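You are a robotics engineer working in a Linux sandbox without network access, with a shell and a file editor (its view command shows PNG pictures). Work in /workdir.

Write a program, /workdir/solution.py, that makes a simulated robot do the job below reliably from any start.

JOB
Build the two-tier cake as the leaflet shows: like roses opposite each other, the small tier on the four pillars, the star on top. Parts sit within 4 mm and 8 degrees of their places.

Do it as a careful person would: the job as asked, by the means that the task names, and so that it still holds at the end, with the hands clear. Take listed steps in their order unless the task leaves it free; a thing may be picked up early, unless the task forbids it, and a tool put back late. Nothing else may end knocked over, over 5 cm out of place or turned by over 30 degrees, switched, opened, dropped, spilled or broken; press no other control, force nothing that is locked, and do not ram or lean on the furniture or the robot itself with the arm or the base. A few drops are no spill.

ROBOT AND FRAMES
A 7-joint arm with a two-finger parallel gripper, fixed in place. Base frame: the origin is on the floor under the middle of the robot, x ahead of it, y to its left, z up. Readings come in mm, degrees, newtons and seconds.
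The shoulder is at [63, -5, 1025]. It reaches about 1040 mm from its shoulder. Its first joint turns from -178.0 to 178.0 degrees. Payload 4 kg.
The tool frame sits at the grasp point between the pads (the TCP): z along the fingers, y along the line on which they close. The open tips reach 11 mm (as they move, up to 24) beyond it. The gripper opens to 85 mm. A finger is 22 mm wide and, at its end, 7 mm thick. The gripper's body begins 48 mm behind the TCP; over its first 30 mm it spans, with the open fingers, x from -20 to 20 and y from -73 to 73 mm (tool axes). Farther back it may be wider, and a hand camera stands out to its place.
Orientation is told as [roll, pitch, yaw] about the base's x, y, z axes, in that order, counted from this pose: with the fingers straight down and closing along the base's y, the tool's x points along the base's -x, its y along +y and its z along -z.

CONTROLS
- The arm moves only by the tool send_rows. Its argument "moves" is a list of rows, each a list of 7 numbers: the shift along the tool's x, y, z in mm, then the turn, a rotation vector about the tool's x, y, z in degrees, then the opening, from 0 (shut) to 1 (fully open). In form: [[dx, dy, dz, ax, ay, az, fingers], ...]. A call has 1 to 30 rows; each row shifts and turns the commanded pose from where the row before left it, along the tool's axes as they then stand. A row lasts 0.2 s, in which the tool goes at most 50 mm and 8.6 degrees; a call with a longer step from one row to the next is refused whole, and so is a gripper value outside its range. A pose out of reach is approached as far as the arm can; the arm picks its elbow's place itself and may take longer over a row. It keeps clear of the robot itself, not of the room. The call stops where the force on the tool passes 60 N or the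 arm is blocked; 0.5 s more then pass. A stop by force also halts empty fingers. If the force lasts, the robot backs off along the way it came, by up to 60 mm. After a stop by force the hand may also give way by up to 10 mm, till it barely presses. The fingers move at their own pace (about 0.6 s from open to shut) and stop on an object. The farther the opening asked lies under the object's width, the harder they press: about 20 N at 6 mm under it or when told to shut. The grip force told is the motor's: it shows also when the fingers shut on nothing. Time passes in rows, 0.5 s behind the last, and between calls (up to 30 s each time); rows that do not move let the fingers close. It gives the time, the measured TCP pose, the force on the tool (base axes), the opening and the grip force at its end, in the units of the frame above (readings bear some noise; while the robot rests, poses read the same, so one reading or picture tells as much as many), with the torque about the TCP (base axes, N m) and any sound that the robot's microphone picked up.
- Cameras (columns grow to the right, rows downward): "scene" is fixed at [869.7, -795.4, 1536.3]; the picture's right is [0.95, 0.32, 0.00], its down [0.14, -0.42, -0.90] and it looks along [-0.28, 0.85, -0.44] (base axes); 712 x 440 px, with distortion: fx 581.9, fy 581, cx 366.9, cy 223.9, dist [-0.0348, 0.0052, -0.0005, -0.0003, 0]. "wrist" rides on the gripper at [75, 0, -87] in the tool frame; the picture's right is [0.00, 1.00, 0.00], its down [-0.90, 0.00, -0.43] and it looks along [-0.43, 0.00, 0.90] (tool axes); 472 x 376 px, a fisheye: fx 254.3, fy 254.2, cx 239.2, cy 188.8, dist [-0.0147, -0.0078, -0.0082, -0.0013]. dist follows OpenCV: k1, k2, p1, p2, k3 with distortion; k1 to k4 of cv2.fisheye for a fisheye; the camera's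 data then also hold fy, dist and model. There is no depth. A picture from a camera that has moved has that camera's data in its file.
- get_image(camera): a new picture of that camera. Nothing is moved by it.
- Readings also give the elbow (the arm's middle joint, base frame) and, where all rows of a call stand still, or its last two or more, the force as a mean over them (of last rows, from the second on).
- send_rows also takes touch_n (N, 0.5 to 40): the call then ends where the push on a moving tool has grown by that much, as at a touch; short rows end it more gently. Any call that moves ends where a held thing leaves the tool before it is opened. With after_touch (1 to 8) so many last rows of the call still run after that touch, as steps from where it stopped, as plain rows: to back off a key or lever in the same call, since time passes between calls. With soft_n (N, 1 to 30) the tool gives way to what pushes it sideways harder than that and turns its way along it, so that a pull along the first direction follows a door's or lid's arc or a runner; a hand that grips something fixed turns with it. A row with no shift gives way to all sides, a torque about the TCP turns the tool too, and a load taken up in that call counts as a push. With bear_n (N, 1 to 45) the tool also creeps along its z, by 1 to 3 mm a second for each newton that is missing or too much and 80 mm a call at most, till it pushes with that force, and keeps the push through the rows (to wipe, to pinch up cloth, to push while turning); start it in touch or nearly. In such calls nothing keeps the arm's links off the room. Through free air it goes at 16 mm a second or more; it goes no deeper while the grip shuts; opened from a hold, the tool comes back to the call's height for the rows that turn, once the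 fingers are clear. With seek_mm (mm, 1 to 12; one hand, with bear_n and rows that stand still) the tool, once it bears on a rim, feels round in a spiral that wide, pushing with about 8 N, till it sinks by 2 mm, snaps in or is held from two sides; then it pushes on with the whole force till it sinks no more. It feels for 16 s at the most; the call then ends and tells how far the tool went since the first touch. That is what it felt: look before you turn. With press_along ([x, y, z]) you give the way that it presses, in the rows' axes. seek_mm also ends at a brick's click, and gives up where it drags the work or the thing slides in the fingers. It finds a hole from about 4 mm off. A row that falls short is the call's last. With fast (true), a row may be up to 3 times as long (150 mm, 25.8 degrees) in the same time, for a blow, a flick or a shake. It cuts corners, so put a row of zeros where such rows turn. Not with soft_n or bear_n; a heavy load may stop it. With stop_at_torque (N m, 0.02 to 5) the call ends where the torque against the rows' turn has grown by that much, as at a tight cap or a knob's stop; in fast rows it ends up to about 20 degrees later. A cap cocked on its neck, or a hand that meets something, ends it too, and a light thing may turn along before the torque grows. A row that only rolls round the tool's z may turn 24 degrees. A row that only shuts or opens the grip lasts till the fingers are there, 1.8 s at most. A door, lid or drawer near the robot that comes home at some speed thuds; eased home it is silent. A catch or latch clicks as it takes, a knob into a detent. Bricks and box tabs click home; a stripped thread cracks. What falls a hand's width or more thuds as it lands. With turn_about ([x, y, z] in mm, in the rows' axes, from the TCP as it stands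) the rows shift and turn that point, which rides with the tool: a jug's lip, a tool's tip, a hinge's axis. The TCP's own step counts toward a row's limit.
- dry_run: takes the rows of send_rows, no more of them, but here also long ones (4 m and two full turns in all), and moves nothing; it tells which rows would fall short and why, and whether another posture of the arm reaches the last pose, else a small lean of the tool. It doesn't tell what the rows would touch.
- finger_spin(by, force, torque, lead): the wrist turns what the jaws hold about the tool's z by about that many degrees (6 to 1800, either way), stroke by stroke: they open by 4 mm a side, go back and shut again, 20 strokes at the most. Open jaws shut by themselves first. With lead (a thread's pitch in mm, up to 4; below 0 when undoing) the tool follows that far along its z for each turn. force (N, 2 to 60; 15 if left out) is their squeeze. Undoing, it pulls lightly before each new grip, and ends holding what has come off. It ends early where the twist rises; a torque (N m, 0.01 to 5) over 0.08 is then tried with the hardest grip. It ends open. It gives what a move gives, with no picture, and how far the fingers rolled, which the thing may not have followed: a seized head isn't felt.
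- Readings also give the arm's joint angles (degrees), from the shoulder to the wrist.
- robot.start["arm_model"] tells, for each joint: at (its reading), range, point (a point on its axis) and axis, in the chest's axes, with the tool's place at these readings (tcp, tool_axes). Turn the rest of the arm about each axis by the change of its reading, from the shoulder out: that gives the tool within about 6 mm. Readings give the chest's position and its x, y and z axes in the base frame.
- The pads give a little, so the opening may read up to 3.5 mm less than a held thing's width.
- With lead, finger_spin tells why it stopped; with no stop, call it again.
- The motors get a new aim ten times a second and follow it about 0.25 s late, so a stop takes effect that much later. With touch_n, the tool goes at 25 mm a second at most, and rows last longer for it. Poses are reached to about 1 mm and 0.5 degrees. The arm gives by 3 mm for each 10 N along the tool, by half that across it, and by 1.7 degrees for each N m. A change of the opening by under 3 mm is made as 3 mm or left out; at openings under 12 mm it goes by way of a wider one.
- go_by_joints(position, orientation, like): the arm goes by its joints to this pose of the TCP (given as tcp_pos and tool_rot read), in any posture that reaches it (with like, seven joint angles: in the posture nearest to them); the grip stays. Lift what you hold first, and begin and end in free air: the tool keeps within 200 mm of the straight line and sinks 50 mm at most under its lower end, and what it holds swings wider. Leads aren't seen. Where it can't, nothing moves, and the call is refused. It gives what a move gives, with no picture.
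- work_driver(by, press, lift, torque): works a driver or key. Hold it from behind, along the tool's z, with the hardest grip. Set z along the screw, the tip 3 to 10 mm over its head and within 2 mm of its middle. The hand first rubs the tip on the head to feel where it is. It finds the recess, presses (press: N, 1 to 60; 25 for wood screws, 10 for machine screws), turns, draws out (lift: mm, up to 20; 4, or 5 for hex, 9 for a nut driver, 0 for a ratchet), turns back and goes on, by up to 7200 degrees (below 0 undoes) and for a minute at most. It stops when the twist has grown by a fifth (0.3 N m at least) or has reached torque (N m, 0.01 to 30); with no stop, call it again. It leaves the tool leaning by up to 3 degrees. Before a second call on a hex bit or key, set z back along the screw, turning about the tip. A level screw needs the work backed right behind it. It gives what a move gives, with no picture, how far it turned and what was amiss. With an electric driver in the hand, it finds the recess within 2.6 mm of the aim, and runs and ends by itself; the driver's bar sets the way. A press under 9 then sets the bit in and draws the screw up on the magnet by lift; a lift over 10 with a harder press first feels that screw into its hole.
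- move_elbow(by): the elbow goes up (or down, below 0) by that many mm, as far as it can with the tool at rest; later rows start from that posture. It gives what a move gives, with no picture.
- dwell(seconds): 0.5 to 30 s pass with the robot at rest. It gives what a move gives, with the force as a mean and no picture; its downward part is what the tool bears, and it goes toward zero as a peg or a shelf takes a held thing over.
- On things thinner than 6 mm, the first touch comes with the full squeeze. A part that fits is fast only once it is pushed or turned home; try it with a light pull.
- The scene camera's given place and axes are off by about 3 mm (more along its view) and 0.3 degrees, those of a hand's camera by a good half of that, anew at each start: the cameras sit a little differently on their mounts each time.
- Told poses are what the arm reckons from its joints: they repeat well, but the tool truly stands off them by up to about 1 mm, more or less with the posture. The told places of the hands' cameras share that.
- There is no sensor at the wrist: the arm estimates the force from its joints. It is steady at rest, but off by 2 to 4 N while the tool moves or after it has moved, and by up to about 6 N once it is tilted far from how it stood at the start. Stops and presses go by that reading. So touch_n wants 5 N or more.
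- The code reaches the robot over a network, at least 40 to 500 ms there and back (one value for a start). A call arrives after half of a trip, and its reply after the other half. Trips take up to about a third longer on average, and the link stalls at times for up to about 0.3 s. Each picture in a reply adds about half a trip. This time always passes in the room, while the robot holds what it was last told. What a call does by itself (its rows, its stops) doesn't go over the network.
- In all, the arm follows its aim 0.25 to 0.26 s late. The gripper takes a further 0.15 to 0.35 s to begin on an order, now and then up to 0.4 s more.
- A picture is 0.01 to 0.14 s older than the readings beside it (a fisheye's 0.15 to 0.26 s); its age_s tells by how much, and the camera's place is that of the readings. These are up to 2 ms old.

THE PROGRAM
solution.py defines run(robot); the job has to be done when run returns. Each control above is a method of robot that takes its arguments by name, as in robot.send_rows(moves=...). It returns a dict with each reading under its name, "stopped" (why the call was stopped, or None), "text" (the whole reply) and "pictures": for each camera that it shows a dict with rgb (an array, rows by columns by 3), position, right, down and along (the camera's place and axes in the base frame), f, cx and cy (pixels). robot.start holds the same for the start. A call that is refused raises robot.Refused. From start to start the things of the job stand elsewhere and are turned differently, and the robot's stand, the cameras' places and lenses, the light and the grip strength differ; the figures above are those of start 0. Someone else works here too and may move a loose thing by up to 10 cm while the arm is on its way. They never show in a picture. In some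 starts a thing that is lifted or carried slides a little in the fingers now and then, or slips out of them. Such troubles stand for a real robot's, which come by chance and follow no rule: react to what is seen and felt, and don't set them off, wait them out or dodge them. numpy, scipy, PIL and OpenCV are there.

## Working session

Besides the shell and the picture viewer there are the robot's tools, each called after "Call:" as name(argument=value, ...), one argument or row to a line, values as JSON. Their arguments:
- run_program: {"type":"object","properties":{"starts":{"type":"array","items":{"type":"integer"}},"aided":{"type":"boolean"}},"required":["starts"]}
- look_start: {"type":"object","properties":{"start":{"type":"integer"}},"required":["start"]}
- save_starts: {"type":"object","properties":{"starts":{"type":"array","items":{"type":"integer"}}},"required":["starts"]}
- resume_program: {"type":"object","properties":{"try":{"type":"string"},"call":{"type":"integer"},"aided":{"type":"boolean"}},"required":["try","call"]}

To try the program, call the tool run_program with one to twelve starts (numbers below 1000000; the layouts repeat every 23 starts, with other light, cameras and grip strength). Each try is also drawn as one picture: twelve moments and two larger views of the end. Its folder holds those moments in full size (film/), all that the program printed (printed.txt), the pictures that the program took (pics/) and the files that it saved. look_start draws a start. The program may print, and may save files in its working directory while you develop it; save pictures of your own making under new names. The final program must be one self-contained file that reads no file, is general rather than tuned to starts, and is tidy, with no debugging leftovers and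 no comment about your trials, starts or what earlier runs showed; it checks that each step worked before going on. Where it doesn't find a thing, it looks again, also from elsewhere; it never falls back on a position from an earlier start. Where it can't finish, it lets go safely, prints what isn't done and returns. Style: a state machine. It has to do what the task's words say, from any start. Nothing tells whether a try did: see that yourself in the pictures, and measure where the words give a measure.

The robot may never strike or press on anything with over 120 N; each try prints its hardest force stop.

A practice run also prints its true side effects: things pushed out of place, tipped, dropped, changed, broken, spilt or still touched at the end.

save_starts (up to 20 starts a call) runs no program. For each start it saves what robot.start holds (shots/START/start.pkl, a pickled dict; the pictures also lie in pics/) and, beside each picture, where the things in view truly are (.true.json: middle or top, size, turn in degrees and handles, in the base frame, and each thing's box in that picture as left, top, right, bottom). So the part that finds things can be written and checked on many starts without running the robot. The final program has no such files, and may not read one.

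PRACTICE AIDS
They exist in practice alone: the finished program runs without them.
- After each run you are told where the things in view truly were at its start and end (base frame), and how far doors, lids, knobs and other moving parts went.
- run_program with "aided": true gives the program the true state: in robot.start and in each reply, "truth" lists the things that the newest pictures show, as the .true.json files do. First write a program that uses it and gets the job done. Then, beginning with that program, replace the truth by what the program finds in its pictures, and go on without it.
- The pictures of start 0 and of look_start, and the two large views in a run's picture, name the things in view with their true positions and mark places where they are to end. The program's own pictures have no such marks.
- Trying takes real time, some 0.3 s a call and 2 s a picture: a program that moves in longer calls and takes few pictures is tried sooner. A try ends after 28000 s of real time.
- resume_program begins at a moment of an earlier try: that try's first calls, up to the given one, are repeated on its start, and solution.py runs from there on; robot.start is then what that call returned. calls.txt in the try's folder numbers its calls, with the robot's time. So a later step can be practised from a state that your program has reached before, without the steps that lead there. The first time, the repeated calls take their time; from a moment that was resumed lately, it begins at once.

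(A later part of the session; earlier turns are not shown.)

View /workdir/v/a.png

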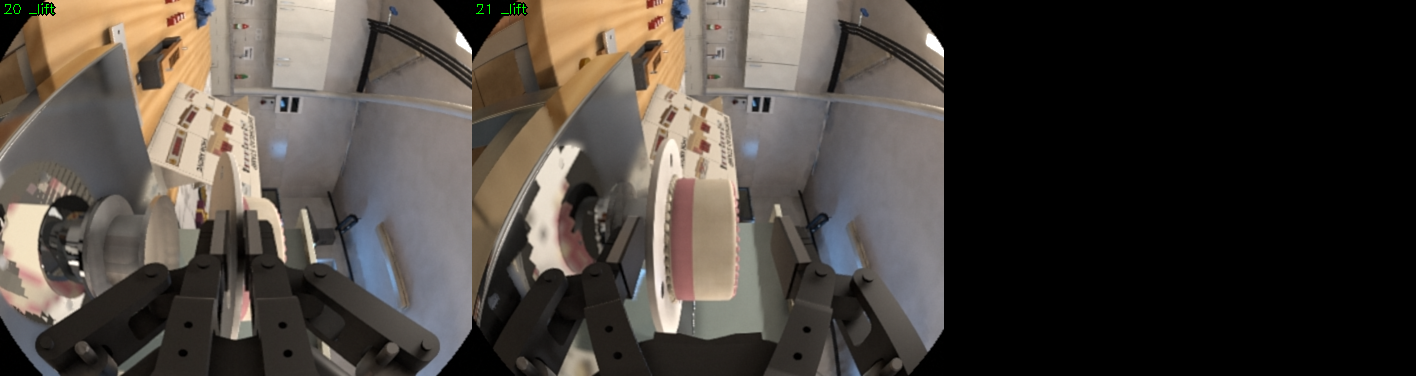

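```bash
cd /workdir && wc src/*.py && cat src/h_job.py
```

```text
   182    774   6235 src/a_head.py
    82    365   3864 src/b_cam.py
   206   1323  10466 src/c_model.py
   100    407   4703 src/d_arm.py
   261   1510  12501 src/e_see.py
   361   2318  18501 src/f_parts.py
   489   3378  27102 src/g_plan.py
   662   3524  33926 src/h_job.py
     4      3     39 src/z_run.py
  2347  13602 117337 total


# --------------------------------------------------------------------------------------
# The job
# --------------------------------------------------------------------------------------
State = enum.Enum("State", "SURVEY CHOOSE FIND PICK LAY INSERT CHECK REACH_TIER LIFT_TIER SET_TIER "
                           "CHECK_TIER NUDGE_TIER RECOVER FINISH DONE")
Step = namedtuple("Step", "name kind colour hole")
Part = namedtuple("Part", "kind colour pose")

# The leaflet's steps. Holes count as in CAKE_HOLES; the star's plane holds the yellow roses.
STEPS = [Step("back pink rose", ROSE, "pink", 1), Step("left yellow rose", ROSE, "yellow", 2),
         Step("right yellow rose", ROSE, "yellow", 0), Step("front pink rose", ROSE, "pink", 3),
         Step("back left pillar", PILLAR, None, 5), Step("back right pillar", PILLAR, None, 4),
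         Step("front left pillar", PILLAR, None, 6), Step("front right pillar", PILLAR, None, 7),
         Step("small tier", TIER, None, None), Step("star", STAR, None, None)]
GUIDED = {ROSE: 20.0, PILLAR: 48.0, STAR: 28.0}      # how deep a tip goes while it is held
ENTERED = 10.0                                       # from this depth on it is surely in its hole
HOLE_SIZE = {ROSE: ROSE_HOLE, PILLAR: PILLAR_HOLE, STAR: STAR_HOLE}
CLEAR_OUTLINE, FAINT_OUTLINE = 0.3, 0.22
MOST_TROUBLES, MOST_LAYINGS, MOST_NUDGES = 8, 5, 6   # for one step


class Job:
    def __init__(self, robot):
        self.arm = Arm(robot)
        self.planner = Planner(self.arm)
        self.things = self.planner.things
        self.cake = self.bench = self.tier = None
        self.parts = {}                     # the loose parts by name
        self.names = (f"part {number}" for number in itertools.count())
        self.done = []
        self.hops = []                      # the postures passed on the way round the mast
        self.step = self.target = self.load = self.places = self.carry = self.lost_at = None
        self.troubles = self.attempts = self.layings = self.nudges = 0

    def run(self):
        state = State.SURVEY
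        while state is not State.DONE:
            try:
                state = getattr(self, state.name.lower())()
            except (Trouble, self.arm.robot.Refused) as trouble:
                print(f"{self.step.name if self.step else 'survey'}: {trouble}")
                self.troubles += 1
                state = State.FINISH if self.troubles > MOST_TROUBLES + 2 else State.RECOVER

    # ---- looking ------------------------------------------------------------------------
    def look_from(self, eye, target):
        """A view of the target from about there, as a list that is empty if there is none."""
        pose = self.planner.viewpoint(eye, target, self.load)
        if pose is None or not self.planner.try_travel(pose, self.load):
            return []
        return [self.arm.look()]

    def look_round(self, target, height, radius, count=3):
        """Views of the target from a circle above it; from new sides after each trouble."""
        first = bearing(self.arm.kinematics.outward(target)) + 60 + 50 * self.troubles
        eyes = target + height * Z + radius * heading(first + np.arange(count) * 360 / count)
        return [view for eye in eyes for view in self.look_from(eye, target)]

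    def look_over(self, spots):
        """Views from high above these spots of the bench."""
        return [view for spot in self.bench.apply(flat(spots))
                for view in self.look_from(spot + 300 * Z, spot)]

    # ---- what is where ------------------------------------------------------------------
    def on_counter(self, point):
        x, y, z = self.bench.local(point)
        return COUNTER_END < x < 440 and COUNTER_FRONT < y < 330 and 2 < z < CAKE_HEIGHT + 40

    def beside_cake(self, point):
        return self.on_counter(point) and self.cake.local(point)[0] < -BOARD_RADIUS - 20

    def at_rest(self, head):
        """Whether a rose with its head there would lie on something."""
        return self.on_counter(head) and 3 < min(
            solid.distance(head) for name in ("counter", "rack", "cake", "fountain kit")
            for solid in self.things[name]) < 23

    def hole(self, step):
        """The mouth of the hole that the step's part goes into."""
        if step.kind is STAR:
            return self.tier.p + TIER_HEIGHT * Z
        return self.cake.apply(CAKE_HOLES[step.hole])

    def seat(self, step):
        """The pose in which the step's part is to end."""
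        if step.kind is TIER:
            return self.cake.shifted((PILLAR_BASE - PILLAR_CAP) * Z)
        return upright(step.kind, self.hole(step) - SEATED[step.kind] * Z, self.cake.R[:, 0])

    def note(self, part):
        """Enters a loose part, in place of an earlier entry for it."""
        for name, known in list(self.parts.items()):
            if known.kind is part.kind and length(known.pose.p - part.pose.p) < 20:
                self.forget(name)
        name = next(self.names)
        self.parts[name], self.things[name] = part, part.kind.solids(part.pose)
        return name

    def forget(self, name):
        self.parts.pop(name, None)
        self.things.pop(name, None)

    def note_cake(self, cake):
        self.cake, self.things["cake"] = cake, cake_solids(cake)
        for step in self.done:
            if step.hole is not None:
                self.things[step.name] = step.kind.solids(self.seat(step))

    def note_tier(self, tier):
        self.tier, self.things["small tier"] = tier, TIER.solids(tier)

    def note_roses(self, views):
        """Enters the loose roses that the views show, and returns their names."""
        for name, (kind, colour, pose) in list(self.parts.items()):
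            steep = [view for view in views if angle_between(view.eye - pose.p, Z) < 40
                     and view.sees(pose.p + ring(ROSE_RADIUS, 8)).all()]
            if kind is ROSE and len(steep) > 1 and not any(rose_shows(view, colour, pose)
                                                           for view in steep):
                self.forget(name)
        seated = [self.seat(step).p for step in self.done if step.kind is ROSE]
        names, floors = [], self.bench.p[2] + np.array([0.0, RACK_HEIGHT, CAKE_HEIGHT])
        for colour in ("pink", "yellow"):
            for head in find_heads(views, colour, self.at_rest):
                if any(length(head - place) < 12 for place in seated):
                    continue
                pose = lying_rose(views, colour, head, floors)
                for standing in in_sockets(ROSE, self.bench):
                    if length(head - standing.p) < 7:
                        pose = standing.shifted((head - standing.p) * [1, 1, 0])
                if pose is not None:
                    names.append(self.note(Part(ROSE, colour, pose)))
        return names

    def candidates(self):
        """The known parts that fit the step: the one that was handled last, then the nearest."""
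        names = [name for name, part in self.parts.items()
                 if (part.kind, part.colour) == (self.step.kind, self.step.colour)]
        return sorted(names, key=lambda name: (name != self.target,
                                               length(self.parts[name].pose.p - self.cake.p)))

    # ---- survey -------------------------------------------------------------------------
    def survey(self):
        """Finds the large tier, calibrates the camera on it and maps the bench."""
        self.things.clear()
        self.parts.clear()
        self.things["mast"] = [Cylinder(np.r_[MAST, 0], Z, MAST_RADIUS, 0, 2000)]
        self.things["counter"] = [Cylinder(np.zeros(3), Z, 3000, 0, COUNTER_HEIGHT + 160)]
        views, cake = self.survey_cake()
        counter = cake.p[2] - CAKE_HEIGHT
        bench = find_rack(views, counter, cake)
        for angle in (-35, -55, 35, 55):
            if bench is None:
                spot = cake.turned(Z, angle, self.arm.kinematics.shoulder).p
                views += self.look_from(spot + 280 * Z, spot)
                bench = find_rack(views, counter, cake)
        if bench is None:
            raise Trouble("the rack is not in sight")
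        self.bench = bench
        self.note_cake(nearest_quarter(cake, bench.yaw))
        leaflet = find_leaflet(views, bench, cake)
        if leaflet is None:
            raise Trouble("the leaflet is not in sight")
        self.things.update(fixtures(bench), leaflet=leaflet_solids(leaflet))

        near = [view for x, y in ((-90, -70), (100, -70), (100, 130), (-90, 130))
                for view in self.look_from(bench.apply([x, y, 310]), bench.apply([x, 0.8 * y, 0]))]
        self.bench = bench = refine_rack(views + near, bench) or bench
        self.things.update(fixtures(bench))
        for kind in (PILLAR, STAR):
            for pose in in_sockets(kind, bench):
                self.note(Part(kind, None, pose))
        self.note_roses(near)
        self.locate_tier(views)
        self.troubles = 0
        return State.CHOOSE

    def survey_cake(self):
        """Views of the large tier from many sides, and its pose."""
        arm, planner, views = self.arm, self.planner, []
        home = planner.home().turned(Z, 15.0 * self.troubles, arm.kinematics.shoulder)
        for angle in (0, 35, -35, 70, -70, 105, -105):
            if planner.try_travel(home.turned(Z, angle, arm.kinematics.shoulder)):
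                views.append(arm.look())
                cake = find_cake(views[-1], COUNTER_HEIGHT + CAKE_HEIGHT)
                if cake is not None:
                    break
        else:
            raise Trouble("the large tier is not in sight")
        outward = arm.kinematics.outward(cake.p)
        for distance, tilt, swing, twist in ((220, 15, 0, 0), (240, 15, 0, 80), (240, 15, 0, -80),
                                             (230, 42, 0, 0), (250, 35, -60, -50), (250, 35, 60, 50)):
            way = turn(Z, swing + 10 * self.troubles) @ outward
            rotation = axes(-Z * cos(tilt) + way * sin(tilt), way) @ turn(Z, twist)
            sight = unit(rotation @ arm.camera.R @ [0, -0.2, 1])
            pose = Pose(cake.p - distance * sight - rotation @ arm.camera.p, rotation)
            if np.isfinite(planner.costs([[pose]], arm.opening, 5, 6)[0]) and planner.try_travel(pose):
                views.append(arm.look())
        cake, misfit = calibrate(views, cake)
        if misfit > 1.5:
            raise Trouble("the pictures of the large tier disagree")
        return views, cake

    def locate_tier(self, views):
        """Enters the small tier on its stand, from these views or else from new ones."""
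        base, left = self.bench.p[2] + STAND_HEIGHT, self.bench.local(self.cake.p)[0] - 230
        tier = find_tier(views, base, self.bench.yaw, self.beside_cake)
        for spot in itertools.product((left, left - 90), (0, 110)):
            if tier is None:
                views = views + self.look_over([spot])
                tier = find_tier(views, base, self.bench.yaw, self.beside_cake)
        if tier is None:
            raise Trouble("the small tier is not in sight")
        self.note_tier(tier)
        self.things["stand"] = [Cylinder(tier.p, Z, STAND_RADIUS + 4, -STAND_HEIGHT, 0)]

    def choose(self):
        """Takes up the leaflet's next step."""
        step = next((step for step in STEPS if step not in self.done), None)
        if step != self.step:
            self.step, self.troubles, self.layings = step, 0, 0
        if step is None or self.troubles > MOST_TROUBLES or self.layings > MOST_LAYINGS:
            return State.FINISH
        return State.REACH_TIER if step.kind is TIER else State.FIND

    # ---- roses, pillars and star --------------------------------------------------------
    def find(self):
        """Settles on a part for the present step and, if it lies loose, measures its pose."""
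        self.arm.grip(FULL_OPENING)
        if self.lost_at is not None:
            place, self.lost_at = np.r_[self.lost_at[:2], self.bench.p[2]], None
            self.note_parts(self.look_round(place, 300, 90, 4))
        if not self.candidates():
            shift = 35 * (self.troubles % 3)
            self.note_parts(self.look_over(np.array(SEARCH_SPOTS) - shift * (self.troubles > 0)))
        if not self.candidates():
            raise Trouble("no such part is in sight")
        self.target = self.candidates()[0]
        if self.step.kind is ROSE:
            place = self.parts[self.target].pose.p
            views = self.look_round(place, 230, 80)
            self.forget(self.target)
            seen = [name for name in self.note_roses(views) if name in self.candidates()]
            if not seen:
                self.lost_at = place
                raise Trouble("the part is not where it was")
            self.target = min(seen, key=lambda name: length(self.parts[name].pose.p - place))
            if length(self.parts[self.target].pose.p - place) > 40:
                raise Trouble("the part is not where it was")
        return State.PICK

    def note_parts(self, views):
        self.note_roses(views)

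    def plan_pick(self):
        """The tool pose and load with which to take the target: to insert it, or else to lay it
        down at one of self.places."""
        planner, name = self.planner, self.target
        kind, _, pose = self.parts[name]
        plan, self.places = planner.plan_pick(name, pose, TO_INSERT[kind],
                                              lambda load: self.insert_options(load)[1].min()), None
        if kind in TO_LAY and (plan is None or plan[0] > 3.5 + 1.5 * self.layings):
            places = planner.resting_places(name, kind, self.bench)
            other = planner.plan_pick(name, pose, TO_LAY[kind], lambda load: planner.lay_options(
                name, load, places[:12] + places[12::8])[1].min())
            if other is not None and (plan is None or other[0] < plan[0]):
                plan, self.places = other, places
        if plan is None:
            self.target = self.candidates()[-1]
            raise Trouble("the part can not be reached")
        return plan[1:]

    def pick(self):
        """Makes sure that the part is still there, takes it and lifts it."""
        arm, part = self.arm, self.parts[self.target]
        grasp, load = self.plan_pick()
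        arm.grip(load.opening)
        self.planner.travel(grasp.shifted(-APPROACH * grasp.axis))
        if not self.shows(part, arm.look()):
            raise Trouble("the part has moved")
        if not arm.straight(grasp, step=5.0, touch_n=8) and arm.pose.gap(grasp)[0] > 3:
            raise Trouble("the fingers met something")
< truncated lines 295-386 >
...  part = self.held_part(view, hole)
            note('tilt', angle_between(part.axis, -Z).round(1), 'hole', hole - self.hole(self.step))
            if angle_between(part.axis, -Z) < 130 / kind.tip:
                break
            tool = upright(kind, hole, across).times(part.inverse()).times(view.tool)
            arm.straight(tool.shifted(hover), step=8.0, swing=3.0)
        else:
            raise Trouble("the part does not come upright")

        tip = part.apply(kind.tip * Z)
        mouth = arm.aim.shifted(hole - tip)
        path = line(arm.aim, mouth.shifted(7 * unit(view.eye - tip)), 5.0)
        path += line(path[-1], mouth.shifted(-1 * Z), 2.5)
        path += line(path[-1], mouth.shifted(-GUIDED[kind] * Z), 3.0 if kind is ROSE else 4.0)
        self.push_in(path)
        note('depth', round(mouth.p[2] - arm.pose.p[2], 1))
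        if mouth.p[2] - arm.pose.p[2] < ENTERED:
            raise Trouble("the part does not go into its hole")
        self.let_go()
        return State.CHECK

    def push_in(self, path):
        """Follows the path downward; goes on after a touch, unless the part bears on something."""
        arm, unloaded = self.arm, self.arm.force[2]
        for _ in range(4):
            arm.follow(path, touch_n=5)
            self.check_load()
            path = [pose for pose in path if pose.p[2] < arm.aim.p[2] - 1]
            note('pushed', len(path), arm.force, unloaded)
            if len(path) < 2 or arm.force[2] > unloaded + 5:
                return

    def relocate_cake(self):
        """Looks whether the large tier still stands where it stood."""
        for view in self.look_round(self.cake.p, 330, 60, 2):
            cake = find_cake(view, self.cake.p[2], self.cake.yaw)
            if cake is not None and length(cake.p - self.cake.p) > 3:
                self.note_cake(cake)

    def seated_part(self, views, seat):
        """The pose of the step's part, standing in its hole at or over its seat; or None."""
        kind = self.step.kind
        if kind is ROSE:
            return standing_rose(views, self.step.colour, seat)
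        part, score = fit_outline(views, kind.shape, seat, (1, 1, 6, 1.5, 1.5, 6 if kind is STAR else 0.1),
                                  floor=self.hole(self.step)[2])
        note('score', round(score, 2))
        return part if score > (CLEAR_OUTLINE if len(views) == 1 else FAINT_OUTLINE) else None

    def check(self):
        """Makes sure that the step's part sits in its place; if it sits badly, takes it again."""
        step, seat = self.step, self.seat(self.step)
        self.things[step.name] = step.kind.solids(seat)
        views = [self.arm.look()]
        self.draw_back()
        part = self.seated_part(views, seat)
        note('seated', part and part.p - seat.p)
        if part is None or not sits_well(part, seat):
            views += self.look_round(seat.p, 130, 100)
            part = self.seated_part(views, seat)
            note('seated again', part and part.p - seat.p)
        if part is not None and sits_well(part, seat):
            self.done.append(step)
            return State.CHOOSE
        del self.things[step.name]
        if part is None:
            self.lost_at = seat.p
            raise Trouble("the part is not in its hole")
        self.target, self.layings = self.note(Part(step.kind, step.colour, part)), self.layings + 1
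        return State.FINISH if self.layings > MOST_LAYINGS else State.PICK

    # ---- the small tier -----------------------------------------------------------------
    def take_posture(self, joints):
        """Goes to these joint angles, high in free air: by the joints, or else by rows."""
        arm, kinematics = self.arm, self.carry.kinematics
        if arm.hop(joints):
            return True
        path = self.planner.level_route(kinematics, arm.aim, Pose(*kinematics.tools(joints)), arm.opening)
        return path is not None and arm.reaches(path) and arm.glide(path, step=25.0, swing=4.0)

    def enter_gate(self, carry):
        """Takes the posture in which the hand lies level for that carry; False if it can't."""
        self.planner.reset_posture(None)
        self.carry = carry
        for joints in ROUND_THE_MAST * carry.kinematics.behind:
            if not self.take_posture(joints):
                return False
            self.hops.append(joints)
        return self.take_posture(carry.gate)

    def leave_gate(self):
        """Goes back from a level pose, clear of the plate, to the usual posture."""
        arm, planner, carry = self.arm, self.planner, self.carry
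        top = Pose(*carry.kinematics.tools(carry.gate))
        if arm.aim.p[2] < top.p[2] - 60 and arm.aim.gap(top)[1] < 120:
            path = planner.level_route(carry.kinematics, arm.aim, top, arm.opening)
            arm.glide(path or line(arm.aim, arm.aim.shifted(150 * Z)), step=25.0, swing=4.0)
        while self.hops:
            self.take_posture(self.hops.pop())
        home = planner.home(self.cake.p)
        arm.jump(home, arm.kinematics.solve(*stacked([home]))[0][0])
        self.carry = None

    def reach_tier(self):
        """Measures the small tier and brings the level hand beside its plate."""
        arm = self.arm
        arm.grip(FULL_OPENING)
        self.locate_tier(self.look_round(self.tier.p + 25 * Z, 210, 40))
        postures = [Kinematics(arm.robot.start, 90.0, 0.0, behind) for behind in (False, True)]
        arm.grip(WEDGE_STAGES[0][0])
        carries = self.planner.carries(postures, self.tier, self.seat(self.step))
        for carry in itertools.islice(carries, 6):
            note(carry.wedge, carry.kinematics.behind, round(carry.seat.yaw))
            onward = [carry.wedge.tool(self.tier, *stage) for stage in WEDGE_STAGES[::2]]
            onward += carry.way_over[::4] + [carry.wedge.tool(carry.seat, *RELEASE), carry.way_out[0]]
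            if (self.enter_gate(carry) and arm.reaches(carry.way_in)
                    and arm.glide(carry.way_in, step=25.0, swing=4.0) and arm.reaches(onward)):
                return State.LIFT_TIER
            self.leave_gate()
        raise Trouble("the plate can not be reached")

    def wedge_stages(self, tier, stages):
        for stage in stages:
            if stage[0] != self.arm.asked:
                self.arm.grip(stage[0])
            self.arm.straight(self.carry.wedge.tool(tier, *stage), step=1.5, swing=1.0)

    def lift_tier(self):
        """Wedges the plate between the fingers and lifts the tier off its stand."""
        arm, wedge = self.arm, self.carry.wedge
        seen, score = fit_outline([arm.look()], TIER_SHAPE, self.tier, (3, 3, 1.5, 0.3, 0.3, 0.1))
        note('side', seen.p - self.tier.p, round(score, 2))
        if score < CLEAR_OUTLINE:
            raise Trouble("the small tier has moved")
        self.tier = Pose(seen.p, self.tier.R)
        entry = wedge.tool(self.tier, *WEDGE_STAGES[0]).shifted(-1.5 * wedge.way(self.tier))
        if not arm.straight(entry, step=4.0, touch_n=8):
            raise Trouble("the fingers met something")
        self.load = wedge.load()
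        self.wedge_stages(self.tier, WEDGE_STAGES[1:])
        arm.straight(arm.aim.shifted(TIER_LIFT * Z), step=4.0)
        self.measure_hold(arm.look())
        return State.SET_TIER

    def measure_hold(self, view):
        """Measures how the tier hangs, counted from the commanded pose."""
        tier, score = fit_outline([view], TIER_SHAPE, self.arm.aim.times(self.load.hold),
                                  (3, 3, 1.5, 4, 4, 0.1), view.tool)
        note('hold', tier.apply(26 * Z), round(angle_between(tier.axis, Z), 1), round(score, 2), self.arm.squeeze, self.arm.opening)
        if score < CLEAR_OUTLINE:
            raise Trouble("the small tier does not hang in the fingers as it should")
        self.load = self.load._replace(hold=self.arm.aim.inverse().times(tier))

    def set_tier(self):
        """Lowers the plate's far hole over its peg, then tips the plate down onto the others."""
        arm, carry = self.arm, self.carry
        if not arm.glide(carry.way_over, step=12.0, swing=2.0):
            raise Trouble("the arm did not arrive over the pillars")
        for _ in range(2):
            view = arm.look()
            self.measure_hold(view)
            cake, score = fit_outline([view], PILLARS_SHAPE, self.cake, (2, 2, 1.5, 0.1, 0.1, 0.1))
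            note('pillars', cake.p - self.cake.p, round(score, 2))
            seat = carry.seat.shifted((cake.p - self.cake.p) * (score > FAINT_OUTLINE))
            tool = perching_tool(seat, ON_PILLARS, self.load.hold, arm.aim)
            arm.straight(tool.shifted(17.0 * Z), step=3.0, swing=1.0)
        self.set_down(seat)
        way_out = carry.way_out[0].p - carry.wedge.tool(carry.seat, *RELEASE).p
        arm.straight(arm.aim.shifted(way_out), step=5.0)
        self.leave_gate()
        return State.CHECK_TIER

    def set_down(self, seat):
        """Perches the plate's far side, then lowers its near side on the opened lower finger."""
        arm = self.arm
        tool = perching_tool(seat, ON_PILLARS, self.load.hold, arm.aim)
        arm.straight(tool.shifted(3.5 * Z), step=1.5, swing=1.0)
        tier, lower = tool.times(self.load.hold), -np.sign(tool.R[2, 1]) * Y
        borne = tier.local(tool.apply(finger_tip(WEDGE_GAP) * Z + self.load.width / 2 * lower))
        for opening, share in ((15.0, 0.35), (RELEASE[0], 0.0)):
            arm.grip(opening)
            place = perched(seat, ON_PILLARS, unit(Z + share * (tier.axis - Z))).apply(borne * [1, 1, 0])
            fingertip = finger_tip(opening) * Z + opening / 2 * lower
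            arm.straight(Pose(place - tool.R @ fingertip, tool.R), step=1.5)
        self.load = None
        self.note_tier(seat)
        arm.straight(arm.aim.shifted(-2.5 * Z))

    def check_tier(self):
        """Makes sure that the plate lies on the pillars' caps."""
        seat = nearest_quarter(self.seat(self.step), self.tier.yaw)
        self.arm.grip(FULL_OPENING)
        views = self.look_round(seat.p + TIER_HEIGHT * Z, 170, 70)
        tier, score = fit_outline(views, TIER_SHAPE, seat.shifted(4 * Z), (4, 4, 5, 4, 4, 0.1))
        note('seat', tier.p - seat.p, round(angle_between(tier.axis, Z), 1), round(score, 2))
        if score < FAINT_OUTLINE:
            raise Trouble("the small tier does not show on the pillars")
        self.note_tier(tier)
        if length(tier.p - seat.p) > 3.5 or tier.p[2] > seat.p[2] + 2.2 or angle_between(tier.axis, Z) > 2.2:
            return State.NUDGE_TIER if self.nudges < MOST_NUDGES else State.FINISH
        self.done.append(self.step)
        return State.CHOOSE

    def nudge_tier(self):
        """Pushes the plate's rim back where it stands out, so that its holes find the pegs."""
        arm, seat = self.arm, self.seat(self.step)
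        self.nudges += 1
        way = unit((self.tier.p - seat.p) * [1, 1, 0])
        rim = seat.p + (PLATE_RADIUS + FINGER_WIDTH / 2 - min(0.6 * self.nudges, 2.0)) * way
        options = [[Pose(rim + (finger_tip(0) - 5) * Z + offset, axes(-Z, side * way))
                    for offset in (18 * way + 70 * Z, 18 * way, 0 * way)] for side in (1, -1)]
        costs = self.planner.costs(options, 0, 3, 10, ignored=["small tier"])
        if np.isinf(costs.min()):
            raise Trouble("the plate's rim can not be reached")
        above, beside, end = options[costs.argmin()]
        arm.grip(0)
        self.planner.travel(above)
        if arm.straight(beside, step=5.0, touch_n=8):
            arm.straight(end, step=1.0, touch_n=6)
        arm.follow(line(arm.aim, beside, 5.0) + line(beside, above, 10.0))
        return State.CHECK_TIER

    def unwedge(self):
        """Perches the tier on its stand and opens the fingers stage by stage."""
        arm = self.arm
        planned, tool = (perching_tool(self.tier, ON_STAND, load.hold, arm.aim)
                         for load in (self.carry.wedge.load(), self.load))
        arm.straight(tool.shifted(2 * Z), step=1.5, swing=1.0)
        self.wedge_stages(self.tier.shifted((tool.p - planned.p) * [1, 1, 0]), WEDGE_STAGES[4::-1])
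        self.load = None

    def put_tier_back(self):
        """Returns the tier to its stand, if it is held, and draws the fingers away from it."""
        arm, carry = self.arm, self.carry
        if self.load is not None:
            here = int(np.argmin([length(pose.p - arm.aim.p) for pose in carry.way_over]))
            if here > 2:
                arm.glide(carry.way_over[here::-1], step=12.0, swing=2.0)
            self.unwedge()
        if length(arm.aim.p - carry.way_in[-1].p) < 100:
            arm.straight(carry.way_in[-1], step=5.0)
        self.leave_gate()

    # ---- when a step has not worked -----------------------------------------------------
    def recover(self):
        """Brings the hand back into free air and tells where to begin again."""
        arm = self.arm
        arm.rest()
        arm.look()
        if self.step is None:
            return State.SURVEY if self.troubles < 4 else State.FINISH
        if self.carry is not None:
            self.put_tier_back()
        elif self.step.kind is TIER:
            if self.tier.p[2] > self.cake.p[2] and self.troubles <= MOST_TROUBLES:
                return State.CHECK_TIER
        elif self.load is not None and arm.opening > self.load.width / 2:
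            tip = arm.aim.times(self.load.hold).apply(self.load.kind.tip * Z)
            if tip[2] < self.hole(self.step)[2] + 40:
                arm.straight(arm.aim.shifted(35 * Z), step=8.0)
            if self.places is None and (self.attempts < 3 or self.load.kind not in TO_LAY):
                return State.INSERT if self.troubles <= MOST_TROUBLES else State.FINISH
            self.places = self.planner.resting_places(self.target, self.load.kind, self.bench)
            return State.LAY
        else:
            if self.load is not None:
                self.lost_at, self.load = arm.aim.apply(self.load.hold.p), None
            if self.planner.gaps([arm.aim], arm.opening)[0] < 20:
                arm.grip(max(arm.asked, arm.opening + SPARE_OPENING))
                self.draw_back()
        return State.CHOOSE

    def finish(self):
        """Lets go of what is held, lifts the hand clear and tells what is not done."""
        arm = self.arm
        try:
            if self.carry is not None:
                self.put_tier_back()
            if self.load is not None:
                arm.straight(arm.aim.shifted((self.bench.p[2] - arm.aim.p[2]) * Z), touch_n=6)
                self.let_go()
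                self.draw_back()
            self.planner.try_travel(self.planner.home())
        except (Trouble, arm.robot.Refused) as trouble:
            print(f"clearing the hand: {trouble}")
        missing = [step.name for step in STEPS if step not in self.done]
        print("Not done: " + ", ".join(missing) if missing else "The cake is built.")
        return State.DONE
```

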